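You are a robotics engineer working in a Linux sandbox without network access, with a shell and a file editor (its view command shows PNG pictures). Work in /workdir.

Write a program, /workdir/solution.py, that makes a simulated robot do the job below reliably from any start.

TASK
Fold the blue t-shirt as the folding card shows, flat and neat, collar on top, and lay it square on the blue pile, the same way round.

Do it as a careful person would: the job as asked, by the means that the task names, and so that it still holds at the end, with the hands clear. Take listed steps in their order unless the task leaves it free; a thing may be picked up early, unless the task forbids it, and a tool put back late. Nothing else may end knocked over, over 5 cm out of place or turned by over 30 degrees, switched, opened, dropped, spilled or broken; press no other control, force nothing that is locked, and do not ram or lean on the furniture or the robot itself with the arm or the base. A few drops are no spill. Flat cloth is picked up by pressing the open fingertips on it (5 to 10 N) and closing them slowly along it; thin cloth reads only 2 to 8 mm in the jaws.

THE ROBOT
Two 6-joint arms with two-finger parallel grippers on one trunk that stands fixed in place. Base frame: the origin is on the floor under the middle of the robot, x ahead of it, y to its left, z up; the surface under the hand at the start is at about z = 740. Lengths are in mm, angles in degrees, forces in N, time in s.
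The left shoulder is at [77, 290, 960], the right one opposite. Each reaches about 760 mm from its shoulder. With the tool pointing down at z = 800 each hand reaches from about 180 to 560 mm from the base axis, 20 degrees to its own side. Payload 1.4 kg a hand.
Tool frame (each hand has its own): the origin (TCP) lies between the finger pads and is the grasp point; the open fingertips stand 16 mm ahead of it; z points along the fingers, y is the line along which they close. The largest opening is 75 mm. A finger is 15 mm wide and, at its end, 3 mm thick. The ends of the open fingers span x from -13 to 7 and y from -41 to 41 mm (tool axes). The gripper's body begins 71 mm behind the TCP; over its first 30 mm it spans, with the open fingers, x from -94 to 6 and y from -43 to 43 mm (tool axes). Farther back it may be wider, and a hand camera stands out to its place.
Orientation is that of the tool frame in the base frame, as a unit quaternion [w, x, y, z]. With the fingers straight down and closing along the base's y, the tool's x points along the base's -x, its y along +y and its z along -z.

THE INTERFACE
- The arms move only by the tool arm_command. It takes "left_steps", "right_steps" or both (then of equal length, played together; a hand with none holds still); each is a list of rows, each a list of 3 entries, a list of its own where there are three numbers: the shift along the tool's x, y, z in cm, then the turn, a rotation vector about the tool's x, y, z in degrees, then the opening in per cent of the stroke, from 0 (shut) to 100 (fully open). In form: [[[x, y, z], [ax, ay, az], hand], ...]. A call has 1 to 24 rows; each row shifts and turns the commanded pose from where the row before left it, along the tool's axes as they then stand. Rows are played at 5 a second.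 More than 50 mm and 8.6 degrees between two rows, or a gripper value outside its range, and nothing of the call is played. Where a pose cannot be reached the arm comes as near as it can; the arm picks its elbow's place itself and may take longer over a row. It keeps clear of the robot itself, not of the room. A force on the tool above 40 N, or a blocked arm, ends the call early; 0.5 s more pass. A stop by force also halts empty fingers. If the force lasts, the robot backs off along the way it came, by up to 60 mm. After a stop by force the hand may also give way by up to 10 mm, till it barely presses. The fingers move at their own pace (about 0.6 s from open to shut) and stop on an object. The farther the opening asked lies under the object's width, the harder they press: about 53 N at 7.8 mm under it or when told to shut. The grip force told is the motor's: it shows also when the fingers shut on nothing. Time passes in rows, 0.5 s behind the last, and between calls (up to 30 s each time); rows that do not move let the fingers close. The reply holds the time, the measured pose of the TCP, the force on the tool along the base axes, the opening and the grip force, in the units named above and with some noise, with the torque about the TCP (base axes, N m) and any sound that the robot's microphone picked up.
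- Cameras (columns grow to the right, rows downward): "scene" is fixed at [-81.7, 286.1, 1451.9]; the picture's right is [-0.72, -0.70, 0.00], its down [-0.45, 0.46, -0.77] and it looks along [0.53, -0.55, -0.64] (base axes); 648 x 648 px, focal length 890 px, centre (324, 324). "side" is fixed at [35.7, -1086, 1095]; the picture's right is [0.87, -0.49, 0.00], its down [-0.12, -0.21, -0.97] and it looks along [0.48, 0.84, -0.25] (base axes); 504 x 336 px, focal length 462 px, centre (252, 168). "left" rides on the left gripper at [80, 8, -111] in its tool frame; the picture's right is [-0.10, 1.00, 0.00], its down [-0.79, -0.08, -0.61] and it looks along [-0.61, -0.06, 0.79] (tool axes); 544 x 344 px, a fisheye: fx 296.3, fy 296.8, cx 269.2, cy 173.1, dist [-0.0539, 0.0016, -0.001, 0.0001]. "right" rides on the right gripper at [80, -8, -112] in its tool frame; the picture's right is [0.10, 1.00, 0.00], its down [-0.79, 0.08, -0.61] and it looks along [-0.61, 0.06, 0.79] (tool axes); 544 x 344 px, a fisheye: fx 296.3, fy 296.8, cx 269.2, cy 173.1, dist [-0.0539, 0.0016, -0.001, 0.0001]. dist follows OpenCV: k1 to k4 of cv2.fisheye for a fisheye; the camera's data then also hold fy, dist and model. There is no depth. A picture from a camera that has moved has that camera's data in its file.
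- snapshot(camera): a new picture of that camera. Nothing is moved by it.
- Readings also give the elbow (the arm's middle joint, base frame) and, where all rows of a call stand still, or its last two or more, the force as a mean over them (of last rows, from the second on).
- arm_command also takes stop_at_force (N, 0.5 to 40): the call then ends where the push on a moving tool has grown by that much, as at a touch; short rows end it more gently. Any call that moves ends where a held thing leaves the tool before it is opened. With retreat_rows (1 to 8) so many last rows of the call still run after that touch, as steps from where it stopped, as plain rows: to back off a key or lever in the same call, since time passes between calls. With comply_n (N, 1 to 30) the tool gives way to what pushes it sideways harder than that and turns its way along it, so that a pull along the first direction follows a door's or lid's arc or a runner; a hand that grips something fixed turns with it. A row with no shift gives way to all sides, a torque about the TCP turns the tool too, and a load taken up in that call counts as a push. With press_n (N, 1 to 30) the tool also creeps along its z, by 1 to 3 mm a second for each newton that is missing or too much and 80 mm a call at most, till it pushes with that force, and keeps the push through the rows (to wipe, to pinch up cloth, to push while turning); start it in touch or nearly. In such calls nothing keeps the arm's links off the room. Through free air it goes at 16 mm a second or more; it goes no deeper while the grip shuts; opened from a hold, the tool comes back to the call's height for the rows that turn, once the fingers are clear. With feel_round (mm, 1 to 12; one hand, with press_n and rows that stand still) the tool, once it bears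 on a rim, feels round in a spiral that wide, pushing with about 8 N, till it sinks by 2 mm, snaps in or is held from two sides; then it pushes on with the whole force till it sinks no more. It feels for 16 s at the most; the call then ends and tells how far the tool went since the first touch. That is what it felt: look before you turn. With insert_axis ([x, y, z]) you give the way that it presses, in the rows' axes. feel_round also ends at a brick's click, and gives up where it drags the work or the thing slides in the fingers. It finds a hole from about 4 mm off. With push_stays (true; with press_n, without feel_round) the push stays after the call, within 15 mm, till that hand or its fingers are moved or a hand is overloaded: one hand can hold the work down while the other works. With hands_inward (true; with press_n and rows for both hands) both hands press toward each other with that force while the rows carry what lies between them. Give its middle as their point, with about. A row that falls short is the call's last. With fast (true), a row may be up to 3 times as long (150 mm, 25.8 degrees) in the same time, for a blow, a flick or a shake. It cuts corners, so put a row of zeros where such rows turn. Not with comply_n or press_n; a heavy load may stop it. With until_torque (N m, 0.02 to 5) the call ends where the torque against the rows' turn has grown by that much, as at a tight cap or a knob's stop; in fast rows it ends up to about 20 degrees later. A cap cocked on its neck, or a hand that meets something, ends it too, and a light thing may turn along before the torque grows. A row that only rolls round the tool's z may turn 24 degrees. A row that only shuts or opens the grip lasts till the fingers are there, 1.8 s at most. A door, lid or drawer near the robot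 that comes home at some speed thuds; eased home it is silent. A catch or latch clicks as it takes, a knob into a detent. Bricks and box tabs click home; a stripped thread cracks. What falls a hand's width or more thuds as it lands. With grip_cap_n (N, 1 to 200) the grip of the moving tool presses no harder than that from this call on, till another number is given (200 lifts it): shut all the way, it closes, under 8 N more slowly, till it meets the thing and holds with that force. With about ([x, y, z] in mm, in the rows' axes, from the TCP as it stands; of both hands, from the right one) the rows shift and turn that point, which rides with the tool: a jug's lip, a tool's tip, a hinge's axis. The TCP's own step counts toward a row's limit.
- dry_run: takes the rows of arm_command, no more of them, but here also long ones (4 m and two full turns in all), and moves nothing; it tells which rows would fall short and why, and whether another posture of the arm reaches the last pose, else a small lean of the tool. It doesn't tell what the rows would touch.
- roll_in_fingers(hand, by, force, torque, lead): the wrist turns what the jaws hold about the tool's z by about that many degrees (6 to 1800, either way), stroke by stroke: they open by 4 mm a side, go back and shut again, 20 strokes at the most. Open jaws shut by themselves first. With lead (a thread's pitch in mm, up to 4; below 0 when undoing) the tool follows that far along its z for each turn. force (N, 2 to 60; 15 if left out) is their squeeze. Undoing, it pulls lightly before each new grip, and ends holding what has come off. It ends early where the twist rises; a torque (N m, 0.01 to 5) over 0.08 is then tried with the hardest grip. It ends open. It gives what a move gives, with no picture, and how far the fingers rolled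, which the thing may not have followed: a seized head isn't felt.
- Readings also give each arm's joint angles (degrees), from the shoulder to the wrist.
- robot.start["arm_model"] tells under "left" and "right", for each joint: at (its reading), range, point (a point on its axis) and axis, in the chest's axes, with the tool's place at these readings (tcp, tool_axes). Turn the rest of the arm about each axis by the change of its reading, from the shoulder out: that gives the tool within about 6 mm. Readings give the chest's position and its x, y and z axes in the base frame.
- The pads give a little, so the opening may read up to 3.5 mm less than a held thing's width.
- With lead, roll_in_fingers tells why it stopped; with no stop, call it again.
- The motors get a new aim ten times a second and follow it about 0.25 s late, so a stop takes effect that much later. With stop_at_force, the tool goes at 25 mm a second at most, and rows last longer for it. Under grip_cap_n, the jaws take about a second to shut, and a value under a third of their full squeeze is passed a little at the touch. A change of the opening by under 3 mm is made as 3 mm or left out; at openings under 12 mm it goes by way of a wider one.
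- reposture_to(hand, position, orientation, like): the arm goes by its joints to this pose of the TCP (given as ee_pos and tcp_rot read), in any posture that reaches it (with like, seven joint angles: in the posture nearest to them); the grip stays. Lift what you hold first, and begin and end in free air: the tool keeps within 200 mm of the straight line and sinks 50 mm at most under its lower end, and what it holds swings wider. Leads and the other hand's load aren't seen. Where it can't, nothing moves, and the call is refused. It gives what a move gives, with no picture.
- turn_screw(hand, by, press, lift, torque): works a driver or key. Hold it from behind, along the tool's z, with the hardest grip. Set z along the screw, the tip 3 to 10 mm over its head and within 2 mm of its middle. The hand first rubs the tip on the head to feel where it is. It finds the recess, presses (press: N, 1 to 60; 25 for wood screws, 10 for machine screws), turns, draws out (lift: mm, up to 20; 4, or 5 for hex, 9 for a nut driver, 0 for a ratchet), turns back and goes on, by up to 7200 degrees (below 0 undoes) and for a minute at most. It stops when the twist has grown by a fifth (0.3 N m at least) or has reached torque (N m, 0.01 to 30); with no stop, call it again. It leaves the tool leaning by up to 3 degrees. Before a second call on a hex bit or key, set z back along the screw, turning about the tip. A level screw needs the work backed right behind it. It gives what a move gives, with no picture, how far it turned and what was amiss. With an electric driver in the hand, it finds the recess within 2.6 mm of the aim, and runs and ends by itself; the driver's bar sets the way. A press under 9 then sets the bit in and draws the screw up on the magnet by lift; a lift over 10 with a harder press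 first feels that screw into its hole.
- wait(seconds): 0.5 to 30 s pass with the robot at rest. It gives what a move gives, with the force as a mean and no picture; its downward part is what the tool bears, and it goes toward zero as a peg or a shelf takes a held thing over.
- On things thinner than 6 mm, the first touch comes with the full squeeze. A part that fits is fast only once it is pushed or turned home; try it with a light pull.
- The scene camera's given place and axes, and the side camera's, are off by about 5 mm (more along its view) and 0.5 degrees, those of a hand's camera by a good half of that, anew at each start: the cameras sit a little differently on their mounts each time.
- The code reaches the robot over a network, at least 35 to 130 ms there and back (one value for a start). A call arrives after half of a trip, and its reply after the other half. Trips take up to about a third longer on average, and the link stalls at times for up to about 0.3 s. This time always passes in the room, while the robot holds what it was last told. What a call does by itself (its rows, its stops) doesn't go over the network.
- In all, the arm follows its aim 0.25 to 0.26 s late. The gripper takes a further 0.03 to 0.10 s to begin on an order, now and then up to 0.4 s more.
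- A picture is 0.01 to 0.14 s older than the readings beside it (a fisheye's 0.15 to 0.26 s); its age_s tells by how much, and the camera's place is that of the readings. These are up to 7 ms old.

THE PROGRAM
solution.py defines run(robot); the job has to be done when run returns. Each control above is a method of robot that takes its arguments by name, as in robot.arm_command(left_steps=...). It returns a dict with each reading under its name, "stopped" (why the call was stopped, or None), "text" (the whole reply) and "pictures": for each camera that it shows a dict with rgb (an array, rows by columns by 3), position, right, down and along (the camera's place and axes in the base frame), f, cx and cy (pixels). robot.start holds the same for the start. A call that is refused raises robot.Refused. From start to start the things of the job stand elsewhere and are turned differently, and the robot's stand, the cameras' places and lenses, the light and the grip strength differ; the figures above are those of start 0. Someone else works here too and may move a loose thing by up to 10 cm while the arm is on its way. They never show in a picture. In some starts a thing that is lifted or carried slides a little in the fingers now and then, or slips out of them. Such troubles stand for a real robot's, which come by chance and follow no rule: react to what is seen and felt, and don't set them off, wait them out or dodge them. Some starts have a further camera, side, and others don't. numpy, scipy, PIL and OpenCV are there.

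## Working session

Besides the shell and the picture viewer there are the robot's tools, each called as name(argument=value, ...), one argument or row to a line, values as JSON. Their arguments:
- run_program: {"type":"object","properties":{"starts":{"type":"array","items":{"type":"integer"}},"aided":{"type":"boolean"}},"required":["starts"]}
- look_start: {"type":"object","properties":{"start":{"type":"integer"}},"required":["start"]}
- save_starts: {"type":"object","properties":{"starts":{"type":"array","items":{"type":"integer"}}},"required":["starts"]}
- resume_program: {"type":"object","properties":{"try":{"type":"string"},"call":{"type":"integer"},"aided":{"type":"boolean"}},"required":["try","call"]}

Start 0 reads:
time_s: 0.0
left_ee_pos: [309.2, 119.6, 973.9]
left_tcp_rot: [-0.003, 0.006, 1.0, -0.005]
left_ft_force: [-0.5, -0.1, -0.5]
left_moment: [-0.01, 0.01, -0.01]
left_finger_gap: 74.9
left_finger_force: 0.1
left_joint angles: [31.3, 15.9, 0.0, 87.9, 76.3, 89.3, 30.7]
left_elbow: [139.1, 252.1, 1214.0]
right_ee_pos: [355.0, -169.7, 951.1]
right_tcp_rot: [-0.002, -0.004, 1.0, 0.006]
right_ft_force: [-0.2, -0.3, -0.1]
right_moment: [0.0, -0.01, 0.03]
right_finger_gap: 74.9
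right_finger_force: 0.1
right_joint angles: [20.8, 20.3, 0.0, 87.2, 72.5, 89.3, 20.4]
right_elbow: [163.9, -260.0, 1208.0]
chest position: [-0.1, -0.2, 960.1]
chest axes: [[1.0, -0.0004, 0.0], [0.0004, 1.0, 0.0], [0.0, 0.0, 1.0]]
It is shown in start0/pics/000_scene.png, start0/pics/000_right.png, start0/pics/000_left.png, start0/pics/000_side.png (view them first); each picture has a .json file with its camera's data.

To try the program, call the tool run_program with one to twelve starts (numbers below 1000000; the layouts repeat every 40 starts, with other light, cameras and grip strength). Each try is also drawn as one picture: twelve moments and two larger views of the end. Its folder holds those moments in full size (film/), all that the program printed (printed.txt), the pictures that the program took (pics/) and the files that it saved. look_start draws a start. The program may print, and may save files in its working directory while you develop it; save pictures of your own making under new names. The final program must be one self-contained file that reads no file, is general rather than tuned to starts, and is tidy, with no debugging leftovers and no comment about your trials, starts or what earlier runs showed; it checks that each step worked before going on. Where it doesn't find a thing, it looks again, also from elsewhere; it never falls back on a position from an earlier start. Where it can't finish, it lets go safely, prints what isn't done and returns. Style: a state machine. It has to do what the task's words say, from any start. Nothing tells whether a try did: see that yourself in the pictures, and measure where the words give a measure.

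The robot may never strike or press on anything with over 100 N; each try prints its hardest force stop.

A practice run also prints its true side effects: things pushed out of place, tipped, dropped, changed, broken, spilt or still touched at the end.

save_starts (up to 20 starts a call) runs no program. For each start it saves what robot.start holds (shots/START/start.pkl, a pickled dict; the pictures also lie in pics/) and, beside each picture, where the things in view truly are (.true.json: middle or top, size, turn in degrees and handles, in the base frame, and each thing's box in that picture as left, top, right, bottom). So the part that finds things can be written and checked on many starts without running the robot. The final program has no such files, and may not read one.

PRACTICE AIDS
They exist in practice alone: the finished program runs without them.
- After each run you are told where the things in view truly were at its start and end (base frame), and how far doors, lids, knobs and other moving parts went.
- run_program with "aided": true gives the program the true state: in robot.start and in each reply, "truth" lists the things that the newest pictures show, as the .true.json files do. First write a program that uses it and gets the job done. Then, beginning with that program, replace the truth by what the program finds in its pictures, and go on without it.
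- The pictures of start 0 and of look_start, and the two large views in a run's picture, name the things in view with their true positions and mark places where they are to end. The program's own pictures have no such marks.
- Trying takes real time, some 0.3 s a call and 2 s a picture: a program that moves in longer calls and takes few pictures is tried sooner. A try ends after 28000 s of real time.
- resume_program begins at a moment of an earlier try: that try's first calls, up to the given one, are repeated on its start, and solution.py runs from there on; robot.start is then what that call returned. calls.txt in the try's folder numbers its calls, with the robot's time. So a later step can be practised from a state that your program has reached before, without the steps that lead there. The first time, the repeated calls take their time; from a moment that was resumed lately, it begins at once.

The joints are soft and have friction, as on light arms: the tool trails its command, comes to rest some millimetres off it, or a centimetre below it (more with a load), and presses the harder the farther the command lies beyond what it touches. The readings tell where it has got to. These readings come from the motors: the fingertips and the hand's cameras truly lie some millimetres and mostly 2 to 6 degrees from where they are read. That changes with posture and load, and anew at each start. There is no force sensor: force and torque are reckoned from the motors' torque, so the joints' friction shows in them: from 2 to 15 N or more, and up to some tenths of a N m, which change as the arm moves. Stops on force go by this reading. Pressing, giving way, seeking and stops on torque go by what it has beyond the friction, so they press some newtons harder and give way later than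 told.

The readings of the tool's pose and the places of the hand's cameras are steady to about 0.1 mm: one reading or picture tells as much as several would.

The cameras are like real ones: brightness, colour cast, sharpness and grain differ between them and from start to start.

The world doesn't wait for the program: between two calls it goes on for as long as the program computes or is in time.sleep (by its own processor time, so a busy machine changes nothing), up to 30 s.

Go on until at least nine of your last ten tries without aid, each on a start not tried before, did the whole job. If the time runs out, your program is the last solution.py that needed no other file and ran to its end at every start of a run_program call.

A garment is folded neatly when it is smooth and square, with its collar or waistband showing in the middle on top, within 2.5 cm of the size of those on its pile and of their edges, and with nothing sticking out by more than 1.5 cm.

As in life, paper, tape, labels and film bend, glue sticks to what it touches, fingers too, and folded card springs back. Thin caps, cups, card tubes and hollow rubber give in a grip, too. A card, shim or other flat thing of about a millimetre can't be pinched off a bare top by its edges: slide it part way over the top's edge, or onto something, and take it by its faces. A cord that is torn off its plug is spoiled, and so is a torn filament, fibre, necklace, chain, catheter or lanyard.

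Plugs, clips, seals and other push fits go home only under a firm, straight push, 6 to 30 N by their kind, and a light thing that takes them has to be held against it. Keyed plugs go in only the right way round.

```bash
cd /workdir; ls -laR . | head -60; for f in start0/pics/*.json; do echo $f; cat $f; echo; done; nproc; free -g; python3 -V
```

```text
.:
total 16
drwxr-xr-x  4 agent agent 4096 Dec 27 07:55 .
drwxr-xr-x 22 root  root  4096 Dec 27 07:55 ..
drwxr-xr-x  2 agent agent 4096 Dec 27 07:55 pics
drwxr-xr-x  3 agent agent 4096 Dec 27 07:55 start0

./pics:
total 8
drwxr-xr-x 2 agent agent 4096 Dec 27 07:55 .
drwxr-xr-x 4 agent agent 4096 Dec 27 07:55 ..

./start0:
total 12
drwxr-xr-x 3 agent agent 4096 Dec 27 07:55 .
drwxr-xr-x 4 agent agent 4096 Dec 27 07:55 ..
drwxr-xr-x 2 agent agent 4096 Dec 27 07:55 pics

./start0/pics:
total 1384
drwxr-xr-x 2 agent agent   4096 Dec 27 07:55 .
drwxr-xr-x 3 agent agent   4096 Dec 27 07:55 ..
-rw-r--r-- 1 agent agent    271 Jan  1  1970 000_left.json
-rw-r--r-- 1 agent agent 240704 Jan  1  1970 000_left.png
-rw-r--r-- 1 agent agent    273 Jan  1  1970 000_right.json
-rw-r--r-- 1 agent agent 264748 Jan  1  1970 000_right.png
-rw-r--r-- 1 agent agent    197 Jan  1  1970 000_scene.json
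-rw-r--r-- 1 agent agent 578938 Jan  1  1970 000_scene.png
-rw-r--r-- 1 agent agent    196 Jan  1  1970 000_side.json
-rw-r--r-- 1 agent agent 302208 Jan  1  1970 000_side.png
start0/pics/000_left.json
{"position": [230.9, 129.0, 1086.3], "right": [0.11, 0.9939, -0.0107], "down": [0.7904, -0.081, 0.6072], "along": [0.6026, -0.0752, -0.7945], "f": 296.3, "cx": 269.2, "cy": 173.1, "fy": 296.8, "dist": [-0.0539, 0.0016, -0.001, 0.0001], "model": "fisheye", "age_s": 0.216}
start0/pics/000_right.json
{"position": [275.9, -178.5, 1062.2], "right": [-0.1038, 0.9945, 0.0128], "down": [0.7893, 0.0745, 0.6095], "along": [0.6051, 0.0733, -0.7927], "f": 296.3, "cx": 269.2, "cy": 173.1, "fy": 296.8, "dist": [-0.0539, 0.0016, -0.001, 0.0001], "model": "fisheye", "age_s": 0.217}
start0/pics/000_scene.json
{"position": [-81.7, 286.1, 1451.9], "right": [-0.7179, -0.6961, 0.0], "down": [-0.4477, 0.4617, -0.7658], "along": [0.5331, -0.5498, -0.6431], "f": 890.2, "cx": 324.0, "cy": 324.0, "age_s": 0.031}
start0/pics/000_side.json
{"position": [35.7, -1086.0, 1095.0], "right": [0.8693, -0.4943, 0.0], "down": [-0.1213, -0.2133, -0.9694], "along": [0.4792, 0.8427, -0.2454], "f": 461.6, "cx": 252.0, "cy": 168.0, "age_s": 0.02}
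2
               total        used        free      shared  buff/cache   available
Mem:               3           0           3           0           0           3
Swap:              0           0           0
Python 3.13.15
```

View /workdir/start0/pics/000_scene.png

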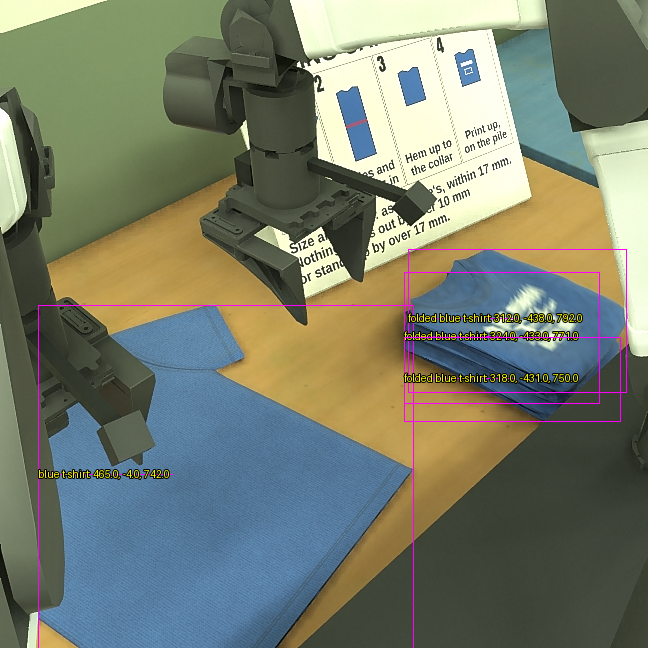

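View /workdir/start0/pics/000_right.png

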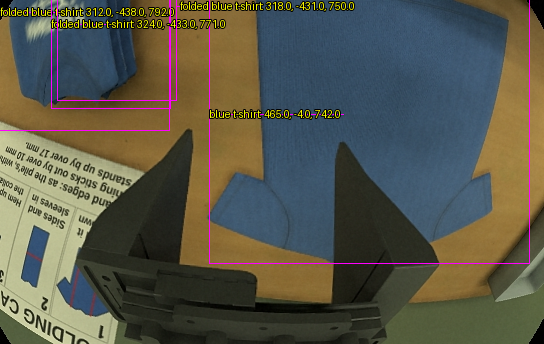

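View /workdir/start0/pics/000_left.png

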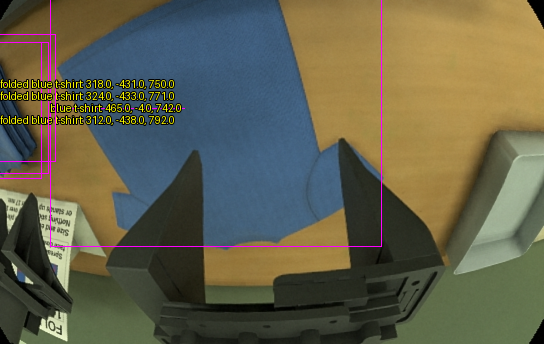

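View /workdir/start0/pics/000_side.png

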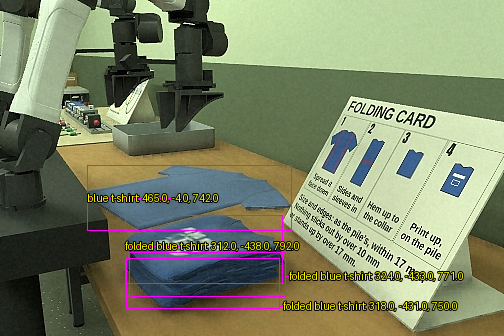

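save_starts(
  starts=[0,1,2,3,4,5,6,7,8,9,10,11,12,13,14,15,16,17,18,19],
)

```text
shots/0: start.pkl, pics/000_scene.true.json, pics/000_right.true.json, pics/000_left.true.json, pics/000_side.true.json
shots/1: start.pkl, pics/000_scene.true.json, pics/000_right.true.json, pics/000_left.true.json, pics/000_side.true.json
shots/2: start.pkl, pics/000_scene.true.json, pics/000_right.true.json, pics/000_left.true.json, pics/000_side.true.json
shots/3: start.pkl, pics/000_scene.true.json, pics/000_right.true.json, pics/000_left.true.json, pics/000_side.true.json
shots/4: start.pkl, pics/000_scene.true.json, pics/000_right.true.json, pics/000_left.true.json, pics/000_side.true.json
shots/5: start.pkl, pics/000_scene.true.json, pics/000_right.true.json, pics/000_left.true.json, pics/000_side.true.json
shots/6: start.pkl, pics/000_scene.true.json, pics/000_right.true.json, pics/000_left.true.json, pics/000_side.true.json
shots/7: start.pkl, pics/000_scene.true.json, pics/000_right.true.json, pics/000_left.true.json, pics/000_side.true.json
shots/8: start.pkl, pics/000_scene.true.json, pics/000_right.true.json, pics/000_left.true.json, pics/000_side.true.json
shots/9: start.pkl, pics/000_scene.true.json, pics/000_right.true.json, pics/000_left.true.json, pics/000_side.true.json
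shots/10: start.pkl, pics/000_scene.true.json, pics/000_right.true.json, pics/000_left.true.json, pics/000_side.true.json
shots/11: start.pkl, pics/000_scene.true.json, pics/000_right.true.json, pics/000_left.true.json, pics/000_side.true.json
shots/12: start.pkl, pics/000_scene.true.json, pics/000_right.true.json, pics/000_left.true.json, pics/000_side.true.json
shots/13: start.pkl, pics/000_scene.true.json, pics/000_right.true.json, pics/000_left.true.json, pics/000_side.true.json
shots/14: start.pkl, pics/000_scene.true.json, pics/000_right.true.json, pics/000_left.true.json, pics/000_side.true.json
shots/15: start.pkl, pics/000_scene.true.json, pics/000_right.true.json, pics/000_left.true.json, pics/000_side.true.json
shots/16: start.pkl, pics/000_scene.true.json, pics/000_right.true.json, pics/000_left.true.json, pics/000_side.true.json
shots/17: start.pkl, pics/000_scene.true.json, pics/000_right.true.json, pics/000_left.true.json, pics/000_side.true.json
shots/18: start.pkl, pics/000_scene.true.json, pics/000_right.true.json, pics/000_left.true.json, pics/000_side.true.json
shots/19: start.pkl, pics/000_scene.true.json, pics/000_right.true.json, pics/000_left.true.json, pics/000_side.true.json
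```

```bash
cd /workdir; python3 -c "
from PIL import Image
im=Image.open('start0/pics/000_side.png').crop((280,85,504,300)).resize((1120,1075),Image.LANCZOS); im.save('/tmp/card.png')"; pip list 2>/dev/null
```

```text
(no output)
```

View /tmp/card.png

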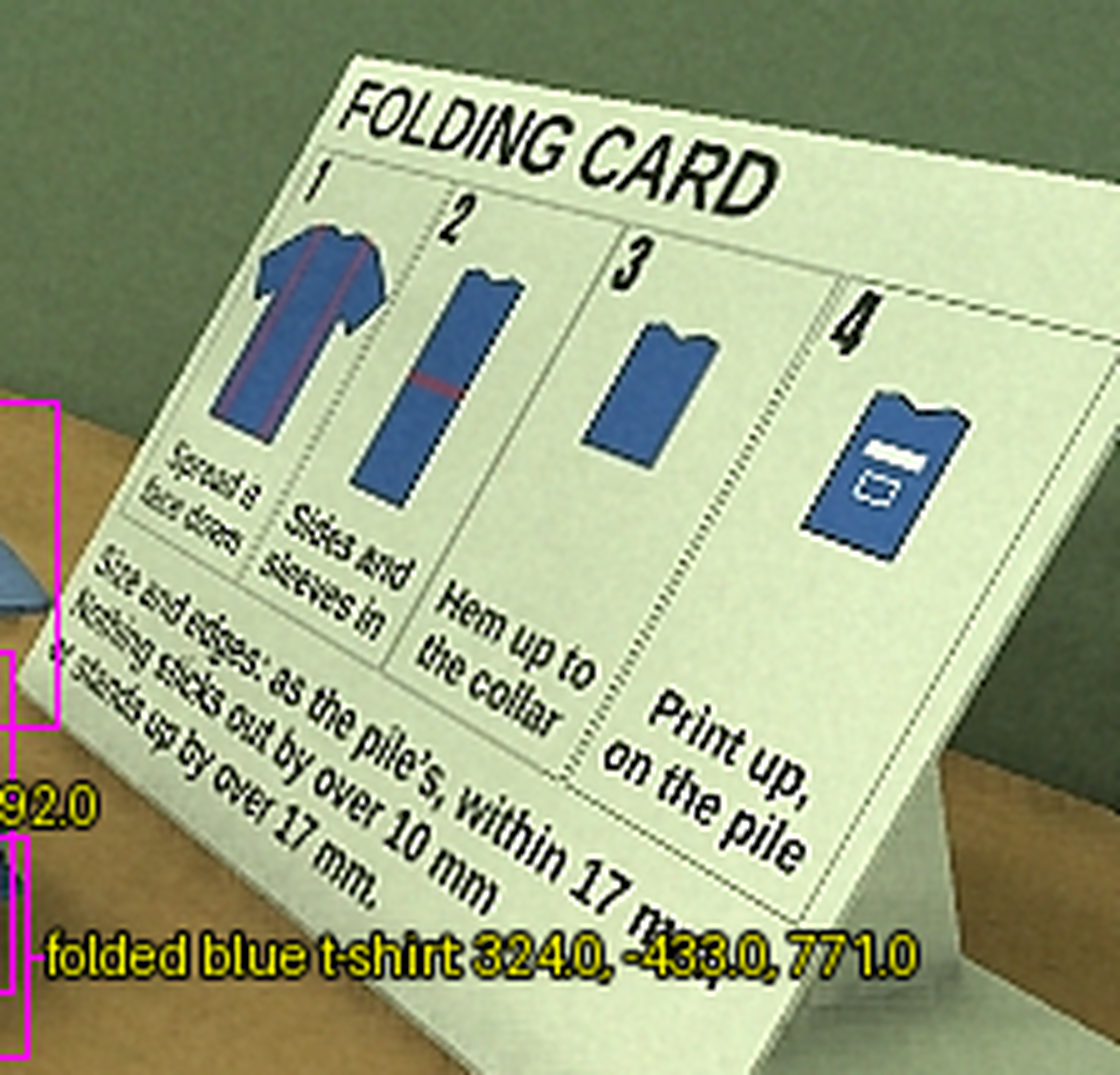

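```bash
cd /workdir; ls shots shots/0 shots/0/pics; cat shots/0/pics/000_scene.true.json; echo; cat shots/0/pics/000_side.true.json; echo; python3 -c "
import pickle
d=pickle.load(open('shots/0/start.pkl','rb'))
for k,v in d.items():
    if k=='pictures':
        for c,p in v.items(): print(c,{a:(b if a!='rgb' else b.shape) for a,b in p.items()})
    else: print(k,':',v)
"; python3 -m pip list 2>/dev/null; python3 -c "import cv2,scipy,numpy;print(cv2.__version__,scipy.__version__,numpy.__version__)"; python3 -c "import matplotlib"; python3 -c "import mujoco"; which gcc g++ cc
```

```text
shots:
0
1
10
11
12
13
14
15
16
17
18
19
2
3
4
5
6
7
8
9

shots/0:
pics
start.pkl

shots/0/pics:
000_left.json
000_left.png
000_left.true.json
000_right.json
000_right.png
000_right.true.json
000_scene.json
000_scene.png
000_scene.true.json
000_side.json
000_side.png
000_side.true.json
{"time_s": 0.0, "things": [{"name": "blue t-shirt", "centre": [465.0, -4.0, 742.0], "corners": [[268.0, -211.0, 742.0], [625.0, -231.0, 743.0], [531.0, 265.0, 743.0], [207.0, 117.0, 742.0]], "top_z": 748.0, "own_corners": [[268.0, -211.0, 742.0], [207.0, 117.0, 742.0], [531.0, 265.0, 743.0], [625.0, -231.0, 743.0]], "lies_open": 1.0, "neck": [664.0, 34.0, 742.0], "box": [38, 305, 413, 648]}, {"name": "folded blue t-shirt", "centre": [312.0, -438.0, 792.0], "size": [189.0, 229.0, 21.0], "yaw": -84.0, "tilt": 0, "foot_top_z": [782.0, 802.0], "box": [408, 249, 626, 392]}, {"name": "folded blue t-shirt", "centre": [324.0, -433.0, 771.0], "size": [189.0, 229.0, 21.0], "yaw": -83.0, "tilt": 0, "foot_top_z": [758.0, 783.0], "box": [404, 272, 599, 403]}, {"name": "folded blue t-shirt", "centre": [318.0, -431.0, 750.0], "size": [189.0, 229.0, 21.0], "yaw": -85.0, "tilt": 0, "foot_top_z": [738.0, 762.0], "box": [404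, 337, 620, 421]}]}
{"time_s": 0.0, "things": [{"name": "blue t-shirt", "centre": [465.0, -4.0, 742.0], "corners": [[268.0, -211.0, 742.0], [625.0, -231.0, 743.0], [531.0, 265.0, 743.0], [207.0, 117.0, 742.0]], "top_z": 748.0, "own_corners": [[268.0, -211.0, 742.0], [207.0, 117.0, 742.0], [531.0, 265.0, 743.0], [625.0, -231.0, 743.0]], "lies_open": 1.0, "neck": [664.0, 34.0, 742.0], "box": [87, 165, 291, 230]}, {"name": "folded blue t-shirt", "centre": [312.0, -438.0, 792.0], "size": [189.0, 229.0, 21.0], "yaw": -84.0, "tilt": 0, "foot_top_z": [782.0, 802.0], "box": [125, 215, 282, 283]}, {"name": "folded blue t-shirt", "centre": [324.0, -433.0, 771.0], "size": [189.0, 229.0, 21.0], "yaw": -83.0, "tilt": 0, "foot_top_z": [758.0, 783.0], "box": [129, 252, 285, 296]}, {"name": "folded blue t-shirt", "centre": [318.0, -431.0, 750.0], "size": [189.0, 229.0, 21.0], "yaw": -85.0, "tilt": 0, "foot_top_z": [738.0, 762.0], "box": [126, 258, 279, 308]}]}
stopped : None
text : time_s: 0.0
left_ee_pos: [309.2, 119.6, 973.9]
left_tcp_rot: [-0.003, 0.006, 1.0, -0.005]
left_ft_force: [-0.5, -0.1, -0.5]
left_moment: [-0.01, 0.01, -0.01]
left_finger_gap: 74.9
left_finger_force: 0.1
left_joint angles: [31.3, 15.9, 0.0, 87.9, 76.3, 89.3, 30.7]
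left_elbow: [139.1, 252.1, 1214.0]
right_ee_pos: [355.0, -169.7, 951.1]
right_tcp_rot: [-0.002, -0.004, 1.0, 0.006]
right_ft_force: [-0.2, -0.3, -0.1]
right_moment: [0.0, -0.01, 0.03]
right_finger_gap: 74.9
right_finger_force: 0.1
right_joint angles: [20.8, 20.3, 0.0, 87.2, 72.5, 89.3, 20.4]
right_elbow: [163.9, -260.0, 1208.0]
chest position: [-0.1, -0.2, 960.1]
chest axes: [[1.0, -0.0004, 0.0], [0.0004, 1.0, 0.0], [0.0, 0.0, 1.0]]
time_s : 0.0
left_ee_pos : [309.2, 119.6, 973.9]
left_tcp_rot : [-0.003, 0.006, 1.0, -0.005]
left_ft_force : [-0.5, -0.1, -0.5]
left_moment : [-0.01, 0.01, -0.01]
left_finger_gap : 74.9
left_finger_force : 0.1
left_joint angles : [31.3, 15.9, 0.0, 87.9, 76.3, 89.3, 30.7]
left_elbow : [139.1, 252.1, 1214.0]
right_ee_pos : [355.0, -169.7, 951.1]
right_tcp_rot : [-0.002, -0.004, 1.0, 0.006]
right_ft_force : [-0.2, -0.3, -0.1]
right_moment : [0.0, -0.01, 0.03]
right_finger_gap : 74.9
right_finger_force : 0.1
right_joint angles : [20.8, 20.3, 0.0, 87.2, 72.5, 89.3, 20.4]
right_elbow : [163.9, -260.0, 1208.0]
chest position : [-0.1, -0.2, 960.1]
chest axes : [[1.0, -0.0004, 0.0], [0.0004, 1.0, 0.0], [0.0, 0.0, 1.0]]
scene {'position': array([ -81.7,  286.1, 1451.9]), 'right': array([-0.7179, -0.6961,  0.    ]), 'down': array([-0.4477,  0.4617, -0.7658]), 'along': array([ 0.5331, -0.5498, -0.6431]), 'f': 890.2, 'cx': 324.0, 'cy': 324.0, 'age_s': 0.031, 'rgb': (648, 648, 3)}
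right {'position': array([ 275.9, -178.5, 1062.2]), 'right': array([-0.1038,  0.9945,  0.0128]), 'down': array([0.7893, 0.0745, 0.6095]), 'along': array([ 0.6051,  0.0733, -0.7927]), 'f': 296.3, 'cx': 269.2, 'cy': 173.1, 'fy': 296.8, 'dist': array([-0.0539,  0.0016, -0.001 ,  0.0001]), 'model': 'fisheye', 'age_s': 0.217, 'rgb': (344, 544, 3)}
left {'position': array([ 230.9,  129. , 1086.3]), 'right': array([ 0.11  ,  0.9939, -0.0107]), 'down': array([ 0.7904, -0.081 ,  0.6072]), 'along': array([ 0.6026, -0.0752, -0.7945]), 'f': 296.3, 'cx': 269.2, 'cy': 173.1, 'fy': 296.8, 'dist': array([-0.0539,  0.0016, -0.001 ,  0.0001]), 'model': 'fisheye', 'age_s': 0.216, 'rgb': (344, 544, 3)}
side {'position': array([   35.7, -1086. ,  1095. ]), 'right': array([ 0.8693, -0.4943,  0.    ]), 'down': array([-0.1213, -0.2133, -0.9694]), 'along': array([ 0.4792,  0.8427, -0.2454]), 'f': 461.6, 'cx': 252.0, 'cy': 168.0, 'age_s': 0.02, 'rgb': (336, 504, 3)}
arm_model : {'left': {'at': [31.34, 15.87, 0.0, 87.88, 76.25, 89.3, 30.66], 'range': [[-148.0, 173.0], [-88.0, 118.0], [0.0, 0.0], [2.0, 175.0], [-88.0, 88.0], [2.0, 178.0], [-118.0, 118.0]], 'point': [[60.0, 300.0, -40.9], [77.1, 289.6, 0.0], [77.1, 289.6, 0.0], [138.7, 252.0, 253.9], [354.2, 120.8, 254.0], [387.9, 100.3, 180.0], [353.9, 120.5, 144.7]], 'axis': [[0.0, 0.0, -1.0], [0.5202, 0.8541, 0.0], [0.0, 0.0, 0.0], [0.5202, 0.8541, 0.0], [0.5202, 0.8541, 0.0], [0.8541, -0.5202, 0.0], [0.0064, 0.0105, 0.9999]], 'slides': [False, False, False, False, False, False, False], 'tcp': [309.1, 119.6, 14.0], 'tool_axes': [[-0.9999, 0.012, 0.0063], [0.012, 0.9999, -0.0105], [-0.0064, -0.0105, -0.9999]]}, 'right': {'at': [20.79, 20.31, 0.0, 87.2, 72.46, 89.28, 20.4], 'range': [[-148.0, 173.0], [-88.0, 118.0], [0.0, 0.0], [2.0, 175.0], [-88.0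, 88.0], [2.0, 178.0], [-118.0, 118.0]], 'point': [[60.0, -300.0, -40.9], [78.7, -292.9, 0.0], [78.7, -292.9, 0.0], [164.3, -260.4, 247.6], [399.6, -171.0, 231.1], [436.6, -157.0, 157.1], [399.5, -170.6, 121.8]], 'axis': [[0.0, 0.0, 1.0], [-0.355, 0.9349, 0.0], [0.0, 0.0, 0.0], [-0.355, 0.9349, 0.0], [-0.355, 0.9349, 0.0], [-0.9349, -0.355, -0.0005], [-0.004, 0.0119, -0.9999]], 'slides': [False, False, False, False, False, False, False], 'tcp': [355.0, -169.3, -9.0], 'tool_axes': [[-1.0, -0.0068, 0.0039], [-0.0068, 0.9999, 0.012], [-0.004, 0.0119, -0.9999]]}}
4.12.0 1.16.1 2.3.5Traceback (most recent call last):
  File "<string>", line 1, in <module>
    import matplotlib
ModuleNotFoundError: No module named 'matplotlib'
which: no gcc in (/usr/local/sbin:/usr/local/bin:/usr/sbin:/usr/bin:/sbin:/bin)
which: no g++ in (/usr/local/sbin:/usr/local/bin:/usr/sbin:/usr/bin:/sbin:/bin)
which: no cc in (/usr/local/sbin:/usr/local/bin:/usr/sbin:/usr/bin:/sbin:/bin)
```

save_starts(
  starts=[20,21,22,23,24,25,26,27,28,29,30,31,32,33,34,35,36,37,38,39],
)

```text
shots/20: start.pkl, pics/000_scene.true.json, pics/000_right.true.json, pics/000_left.true.json, pics/000_side.true.json
shots/21: start.pkl, pics/000_scene.true.json, pics/000_right.true.json, pics/000_left.true.json, pics/000_side.true.json
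shots/22: start.pkl, pics/000_scene.true.json, pics/000_right.true.json, pics/000_left.true.json, pics/000_side.true.json
shots/23: start.pkl, pics/000_scene.true.json, pics/000_right.true.json, pics/000_left.true.json, pics/000_side.true.json
shots/24: start.pkl, pics/000_scene.true.json, pics/000_right.true.json, pics/000_left.true.json, pics/000_side.true.json
shots/25: start.pkl, pics/000_scene.true.json, pics/000_right.true.json, pics/000_left.true.json, pics/000_side.true.json
shots/26: start.pkl, pics/000_scene.true.json, pics/000_right.true.json, pics/000_left.true.json, pics/000_side.true.json
shots/27: start.pkl, pics/000_scene.true.json, pics/000_right.true.json, pics/000_left.true.json, pics/000_side.true.json
shots/28: start.pkl, pics/000_scene.true.json, pics/000_right.true.json, pics/000_left.true.json, pics/000_side.true.json
shots/29: start.pkl, pics/000_scene.true.json, pics/000_right.true.json, pics/000_left.true.json, pics/000_side.true.json
shots/30: start.pkl, pics/000_scene.true.json, pics/000_right.true.json, pics/000_left.true.json, pics/000_side.true.json
shots/31: start.pkl, pics/000_scene.true.json, pics/000_right.true.json, pics/000_left.true.json, pics/000_side.true.json
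shots/32: start.pkl, pics/000_scene.true.json, pics/000_right.true.json, pics/000_left.true.json, pics/000_side.true.json
shots/33: start.pkl, pics/000_scene.true.json, pics/000_right.true.json, pics/000_left.true.json, pics/000_side.true.json
shots/34: start.pkl, pics/000_scene.true.json, pics/000_right.true.json, pics/000_left.true.json, pics/000_side.true.json
shots/35: start.pkl, pics/000_scene.true.json, pics/000_right.true.json, pics/000_left.true.json, pics/000_side.true.json
shots/36: start.pkl, pics/000_scene.true.json, pics/000_right.true.json, pics/000_left.true.json, pics/000_side.true.json
shots/37: start.pkl, pics/000_scene.true.json, pics/000_right.true.json, pics/000_left.true.json, pics/000_side.true.json
shots/38: start.pkl, pics/000_scene.true.json, pics/000_right.true.json, pics/000_left.true.json, pics/000_side.true.json
shots/39: start.pkl, pics/000_scene.true.json, pics/000_right.true.json, pics/000_left.true.json, pics/000_side.true.json
```

```bash
cd /workdir; mkdir -p tools v; cat > tools/survey.py <<'E'
import pickle,json,numpy as np,cv2,glob
for s in range(40):
    d=pickle.load(open(f'shots/{s}/start.pkl','rb'))
    th={}
    for f in glob.glob(f'shots/{s}/pics/*.true.json'):
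        for t in json.load(open(f))['things']:
            th[(t['name'],tuple(t['centre']))]=t
    sh=[t for t in th.values() if 'neck' in t]
    pl=sorted([t for t in th.values() if 'folded' in t['name']],key=lambda t:-t['centre'][2])
    oth=[t['name'] for t in th.values() if 'neck' not in t and 'folded' not in t['name']]
    t=sh[0]; oc=np.array(t['own_corners']); hm=(oc[0]+oc[1])/2; ax=np.array(t['neck'])-hm
    print(s,t['name'][:6],t['centre'],'ang %.0f L %.0f W %.0f span %.0f'%(np.degrees(np.arctan2(ax[1],ax[0])),np.hypot(*ax[:2]),np.linalg.norm(oc[0]-oc[1]),np.linalg.norm(oc[2]-oc[3])),'hem',hm[:2],'tz',t['top_z'],t['lies_open'],'|',len(pl),set(p['name'][7:12] for p in pl),pl[0]['centre'],pl[0]['size'],pl[0]['yaw'],oth,d['pictures']['scene']['position'],d['chest position'])
for g in range(2):
  ims=[]
  for s in range(g*20,g*20+20):
    d=pickle.load(open(f'shots/{s}/start.pkl','rb'))
    im=cv2.resize(d['pictures']['scene']['rgb'][:,:,::-1],(380,380),interpolation=cv2.INTER_AREA); cv2.putText(im,str(s),(5,25),0,0.9,(0,0,255),2); ims.append(im)
  cv2.imwrite(f'v/scenes{g}.png',np.vstack([np.hstack(ims[i*5:i*5+5]) for i in range(4)]))
  ims=[]
  for s in range(g*20,g*20+20):
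    d=pickle.load(open(f'shots/{s}/start.pkl','rb'))
    im=d['pictures']['side']['rgb'][:,:,::-1].copy(); cv2.putText(im,str(s),(5,25),0,0.9,(0,0,255),2); ims.append(im)
  cv2.imwrite(f'v/sides{g}.png',np.vstack([np.hstack(ims[i*4:i*4+4]) for i in range(5)]))
E
python3 tools/survey.py
```

```text
0 blue t [465.0, -4.0, 742.0] ang 11 L 434 W 334 span 505 hem [237.5 -47. ] tz 748.0 1.0 | 3 {'blue '} [312.0, -438.0, 792.0] [189.0, 229.0, 21.0] -84.0 [] [ -81.7  286.1 1451.9] [-0.1, -0.2, 960.1]
1 blue t [561.0, 158.0, 742.0] ang 1 L 435 W 333 span 505 hem [329.5 155.5] tz 748.0 1.0 | 3 {'blue '} [428.0, -342.0, 792.0] [189.0, 229.0, 21.0] -94.0 [] [-119.3 -723.5 1766.5] [0.0, -0.0, 960.1]
2 blue t [554.0, 81.0, 742.0] ang -3 L 435 W 333 span 505 hem [322.5  93.5] tz 748.0 1.0 | 3 {'blue '} [461.0, -295.0, 792.0] [189.0, 229.0, 21.0] -86.0 [] [ 255.2 -714.5 1670.3] [-0.1, 0.0, 959.8]
3 blue t [425.0, 40.0, 742.0] ang 1 L 435 W 333 span 503 hem [193.5  35.5] tz 749.0 1.0 | 3 {'blue '} [378.0, -363.0, 792.0] [189.0, 229.0, 21.0] -109.0 [] [ 292.2 -865.  1566. ] [-0.1, -0.1, 960.1]
4 blue t [440.0, 88.0, 742.0] ang 14 L 435 W 333 span 505 hem [215.   32.5] tz 749.0 1.0 | 3 {'blue '} [352.0, -346.0, 792.0] [189.0, 229.0, 21.0] -79.0 [] [ -241.  -1010.7  1709.9] [-0.1, -0.1, 959.9]
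5 blue t [513.0, 91.0, 742.0] ang 6 L 435 W 333 span 504 hem [283.   65.5] tz 749.0 1.0 | 3 {'blue '} [390.0, -341.0, 792.0] [189.0, 229.0, 21.0] -94.0 [] [ 156.8 -874.1 1401.6] [0.0, 0.0, 960.1]
6 blue t [477.0, 68.0, 742.0] ang 11 L 434 W 334 span 504 hem [250.   22.5] tz 748.0 1.0 | 3 {'blue '} [351.0, -439.0, 792.0] [189.0, 229.0, 21.0] -90.0 [] [  -59.  -1116.6  1705.9] [0.0, -0.0, 959.8]
7 blue t [447.0, 48.0, 742.0] ang -3 L 435 W 333 span 505 hem [216.  62.] tz 748.0 1.0 | 3 {'blue '} [323.0, -371.0, 792.0] [189.0, 229.0, 21.0] -87.0 [] [ -17.5 -911.2 1454. ] [0.0, -0.1, 960.0]
8 blue t [503.0, 103.0, 742.0] ang 5 L 434 W 333 span 505 hem [272.5  84. ] tz 748.0 1.0 | 3 {'blue '} [360.0, -331.0, 792.0] [189.0, 229.0, 21.0] -79.0 [] [ 467.2  586.6 1408.8] [-0.1, 0.0, 960.0]
9 blue t [452.0, -28.0, 742.0] ang -13 L 435 W 334 span 504 hem [226.5  24.5] tz 748.0 1.0 | 3 {'blue '} [341.0, -473.0, 792.0] [189.0, 229.0, 21.0] -87.0 [] [ -368.5 -1031.6  1660.2] [0.1, 0.1, 960.0]
10 blue t [427.0, -73.0, 742.0] ang 11 L 434 W 333 span 505 hem [ 199.5 -115.5] tz 750.0 1.0 | 3 {'blue '} [341.0, -436.0, 792.0] [189.0, 229.0, 21.0] -83.0 [] [-192.8 -893.6 1379.6] [0.0, -0.1, 959.9]
11 blue t [433.0, 81.0, 742.0] ang -5 L 434 W 333 span 505 hem [202.5 101. ] tz 748.0 1.0 | 3 {'blue '} [308.0, -431.0, 792.0] [189.0, 229.0, 21.0] -90.0 [] [-206.5 -756.4 1468.8] [0.2, -0.0, 959.9]
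12 blue t [489.0, 54.0, 742.0] ang 2 L 435 W 333 span 504 hem [257.5  47.5] tz 748.0 1.0 | 3 {'blue '} [364.0, -386.0, 792.0] [189.0, 229.0, 21.0] -77.0 [] [-187.9 -648.9 1364.2] [0.1, -0.1, 960.1]
13 blue t [474.0, 47.0, 742.0] ang -5 L 434 W 333 span 504 hem [243.5  68. ] tz 748.0 1.0 | 3 {'blue '} [400.0, -386.0, 792.0] [189.0, 229.0, 21.0] -107.0 [] [ 722.1  383.9 1964. ] [-0.2, -0.1, 960.1]
14 blue t [513.0, 46.0, 742.0] ang 15 L 435 W 333 span 505 hem [289.5 -14.5] tz 748.0 1.0 | 3 {'blue '} [347.0, -374.0, 792.0] [189.0, 229.0, 21.0] -90.0 [] [ 736.9  388.5 1524.3] [0.1, 0.1, 959.9]
15 blue t [462.0, 138.0, 742.0] ang -6 L 434 W 333 span 506 hem [232.  161.5] tz 748.0 1.0 | 3 {'blue '} [327.0, -326.0, 792.0] [189.0, 229.0, 21.0] -113.0 [] [ 451.3 -807.6 1518.8] [-0.1, -0.1, 960.0]
16 blue t [505.0, -29.0, 742.0] ang 3 L 435 W 333 span 505 hem [273.5 -42. ] tz 748.0 1.0 | 3 {'blue '} [401.0, -421.0, 792.0] [189.0, 229.0, 21.0] -94.0 [] [ 141.2 -995.  1964.3] [0.0, 0.1, 960.0]
17 blue t [438.0, 39.0, 742.0] ang -0 L 435 W 333 span 505 hem [206.5  40.5] tz 749.0 1.0 | 3 {'blue '} [318.0, -428.0, 792.0] [189.0, 229.0, 21.0] -90.0 [] [ 210.8 -863.8 1626.1] [0.1, -0.1, 959.9]
18 blue t [494.0, -14.0, 742.0] ang -4 L 434 W 333 span 505 hem [263.   4.] tz 748.0 1.0 | 3 {'blue '} [362.0, -390.0, 792.0] [189.0, 229.0, 21.0] -86.0 [] [  -72.9 -1574.7  1724.6] [-0.1, -0.2, 960.1]
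19 blue t [466.0, 70.0, 742.0] ang 2 L 435 W 333 span 504 hem [234.5  61.5] tz 750.0 1.0 | 3 {'blue '} [371.0, -415.0, 792.0] [189.0, 229.0, 21.0] -73.0 [] [ 143.7 -927.7 1372.4] [0.2, 0.0, 960.0]
20 blue t [422.0, 16.0, 742.0] ang 6 L 435 W 333 span 505 hem [191.5  -9.5] tz 748.0 1.0 | 3 {'blue '} [379.0, -488.0, 792.0] [189.0, 229.0, 21.0] -102.0 [] [  287.9 -1003.1  1444.2] [0.0, -0.0, 959.9]
21 blue t [515.0, 17.0, 742.0] ang 6 L 435 W 333 span 504 hem [284.5  -6.5] tz 749.0 1.0 | 3 {'blue '} [440.0, -420.0, 792.0] [189.0, 229.0, 21.0] -76.0 [] [ 444.2  424.4 1463.5] [-0.1, 0.2, 960.0]
22 blue t [470.0, 10.0, 742.0] ang 12 L 434 W 333 span 504 hem [244. -39.] tz 750.0 1.0 | 3 {'blue '} [364.0, -456.0, 792.0] [189.0, 229.0, 21.0] -109.0 [] [ 155.6 -850.  1519.3] [0.0, -0.0, 959.9]
23 blue t [435.0, 44.0, 742.0] ang -6 L 435 W 334 span 504 hem [204.5  67. ] tz 748.0 1.0 | 3 {'blue '} [300.0, -420.0, 792.0] [189.0, 229.0, 21.0] -84.0 [] [  220.6 -1304.6  1593.5] [0.0, -0.0, 960.1]
24 blue t [433.0, 17.0, 742.0] ang 4 L 434 W 333 span 506 hem [202.5   0. ] tz 748.0 1.0 | 3 {'blue '} [335.0, -365.0, 792.0] [189.0, 229.0, 21.0] -71.0 [] [-150.8 -769.5 1406.2] [-0.1, -0.1, 960.0]
25 blue t [444.0, 54.0, 742.0] ang -1 L 434 W 333 span 504 hem [213.   56.5] tz 749.0 1.0 | 3 {'blue '} [330.0, -392.0, 792.0] [189.0, 229.0, 21.0] -86.0 [] [ -65.  -844.9 1513. ] [0.0, -0.0, 960.1]
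26 blue t [434.0, 135.0, 742.0] ang 5 L 434 W 332 span 504 hem [203.5 113.5] tz 748.0 1.0 | 3 {'blue '} [314.0, -304.0, 792.0] [189.0, 229.0, 21.0] -86.0 [] [ 587.4  407.4 1659.8] [-0.0, -0.0, 959.9]
27 blue t [481.0, -24.0, 742.0] ang -1 L 435 W 333 span 504 hem [249.5 -18.5] tz 751.0 1.0 | 3 {'blue '} [350.0, -363.0, 792.0] [189.0, 229.0, 21.0] -96.0 [] [   98.2 -1219.8  1705.6] [0.0, -0.1, 960.1]
28 blue t [426.0, 15.0, 742.0] ang 3 L 435 W 333 span 505 hem [195.    3.5] tz 748.0 1.0 | 3 {'blue '} [316.0, -370.0, 792.0] [189.0, 229.0, 21.0] -100.0 [] [-158.2 -744.3 1507.4] [-0.0, -0.0, 960.0]
29 blue t [461.0, 54.0, 742.0] ang 4 L 434 W 333 span 505 hem [230.5  36. ] tz 748.0 1.0 | 3 {'blue '} [315.0, -375.0, 792.0] [189.0, 229.0, 21.0] -92.0 [] [-187.9  315.  1397. ] [0.2, 0.1, 960.0]
30 blue t [417.0, 86.0, 742.0] ang 7 L 434 W 333 span 505 hem [187.5  57. ] tz 748.0 1.0 | 3 {'blue '} [387.0, -392.0, 792.0] [189.0, 229.0, 21.0] -88.0 [] [-146.5 -979.5 1760.7] [-0.1, -0.3, 960.1]
31 blue t [536.0, 123.0, 742.0] ang 1 L 435 W 333 span 505 hem [304.5 118.5] tz 748.0 1.0 | 3 {'blue '} [438.0, -313.0, 792.0] [189.0, 229.0, 21.0] -60.0 [] [  26.4 -806.5 1443.7] [0.0, 0.1, 960.0]
32 blue t [536.0, 72.0, 742.0] ang 9 L 435 W 333 span 505 hem [307.   37.5] tz 749.0 1.0 | 3 {'blue '} [420.0, -295.0, 792.0] [189.0, 229.0, 21.0] -108.0 [] [ 170.3 -681.6 1630.3] [0.2, -0.2, 960.0]
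33 blue t [432.0, 162.0, 742.0] ang 12 L 434 W 333 span 505 hem [205.5 116. ] tz 748.0 1.0 | 3 {'blue '} [310.0, -327.0, 792.0] [189.0, 229.0, 21.0] -84.0 [] [   19.4 -1252.5  1522.8] [-0.1, -0.0, 960.2]
34 blue t [436.0, 66.0, 742.0] ang -0 L 435 W 333 span 505 hem [204.5  67.5] tz 748.0 1.0 | 3 {'blue '} [301.0, -439.0, 792.0] [189.0, 229.0, 21.0] -93.0 [] [ 200.3 -935.8 1502. ] [0.1, 0.0, 960.1]
35 blue t [555.0, 94.0, 742.0] ang -2 L 435 W 333 span 505 hem [323.5 100.5] tz 748.0 1.0 | 3 {'blue '} [390.0, -273.0, 792.0] [189.0, 229.0, 21.0] -89.0 [] [ 194.1 -752.9 1517.6] [0.1, -0.0, 959.9]
36 blue t [468.0, 29.0, 742.0] ang 10 L 434 W 333 span 504 hem [240. -10.] tz 749.0 1.0 | 3 {'blue '} [333.0, -375.0, 792.0] [189.0, 229.0, 21.0] -104.0 [] [ 267.  -972.9 1486.8] [0.1, 0.1, 960.0]
37 blue t [499.0, 69.0, 742.0] ang 4 L 434 W 333 span 504 hem [268.  53.] tz 748.0 1.0 | 3 {'blue '} [379.0, -378.0, 792.0] [189.0, 229.0, 21.0] -87.0 [] [ -16.2  110.4 1645.5] [0.1, 0.0, 959.8]
38 blue t [416.0, 92.0, 742.0] ang 4 L 434 W 334 span 505 hem [185.   76.5] tz 749.0 1.0 | 3 {'blue '} [302.0, -366.0, 792.0] [189.0, 229.0, 21.0] -83.0 [] [  61.3 -769.4 1557.8] [-0.1, -0.1, 960.0]
39 blue t [423.0, 45.0, 742.0] ang 9 L 434 W 333 span 502 hem [194.5   7.5] tz 748.0 1.0 | 3 {'blue '} [367.0, -445.0, 792.0] [189.0, 229.0, 21.0] -92.0 [] [ 688.   361.1 1485.9] [-0.1, 0.0, 960.0]
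```

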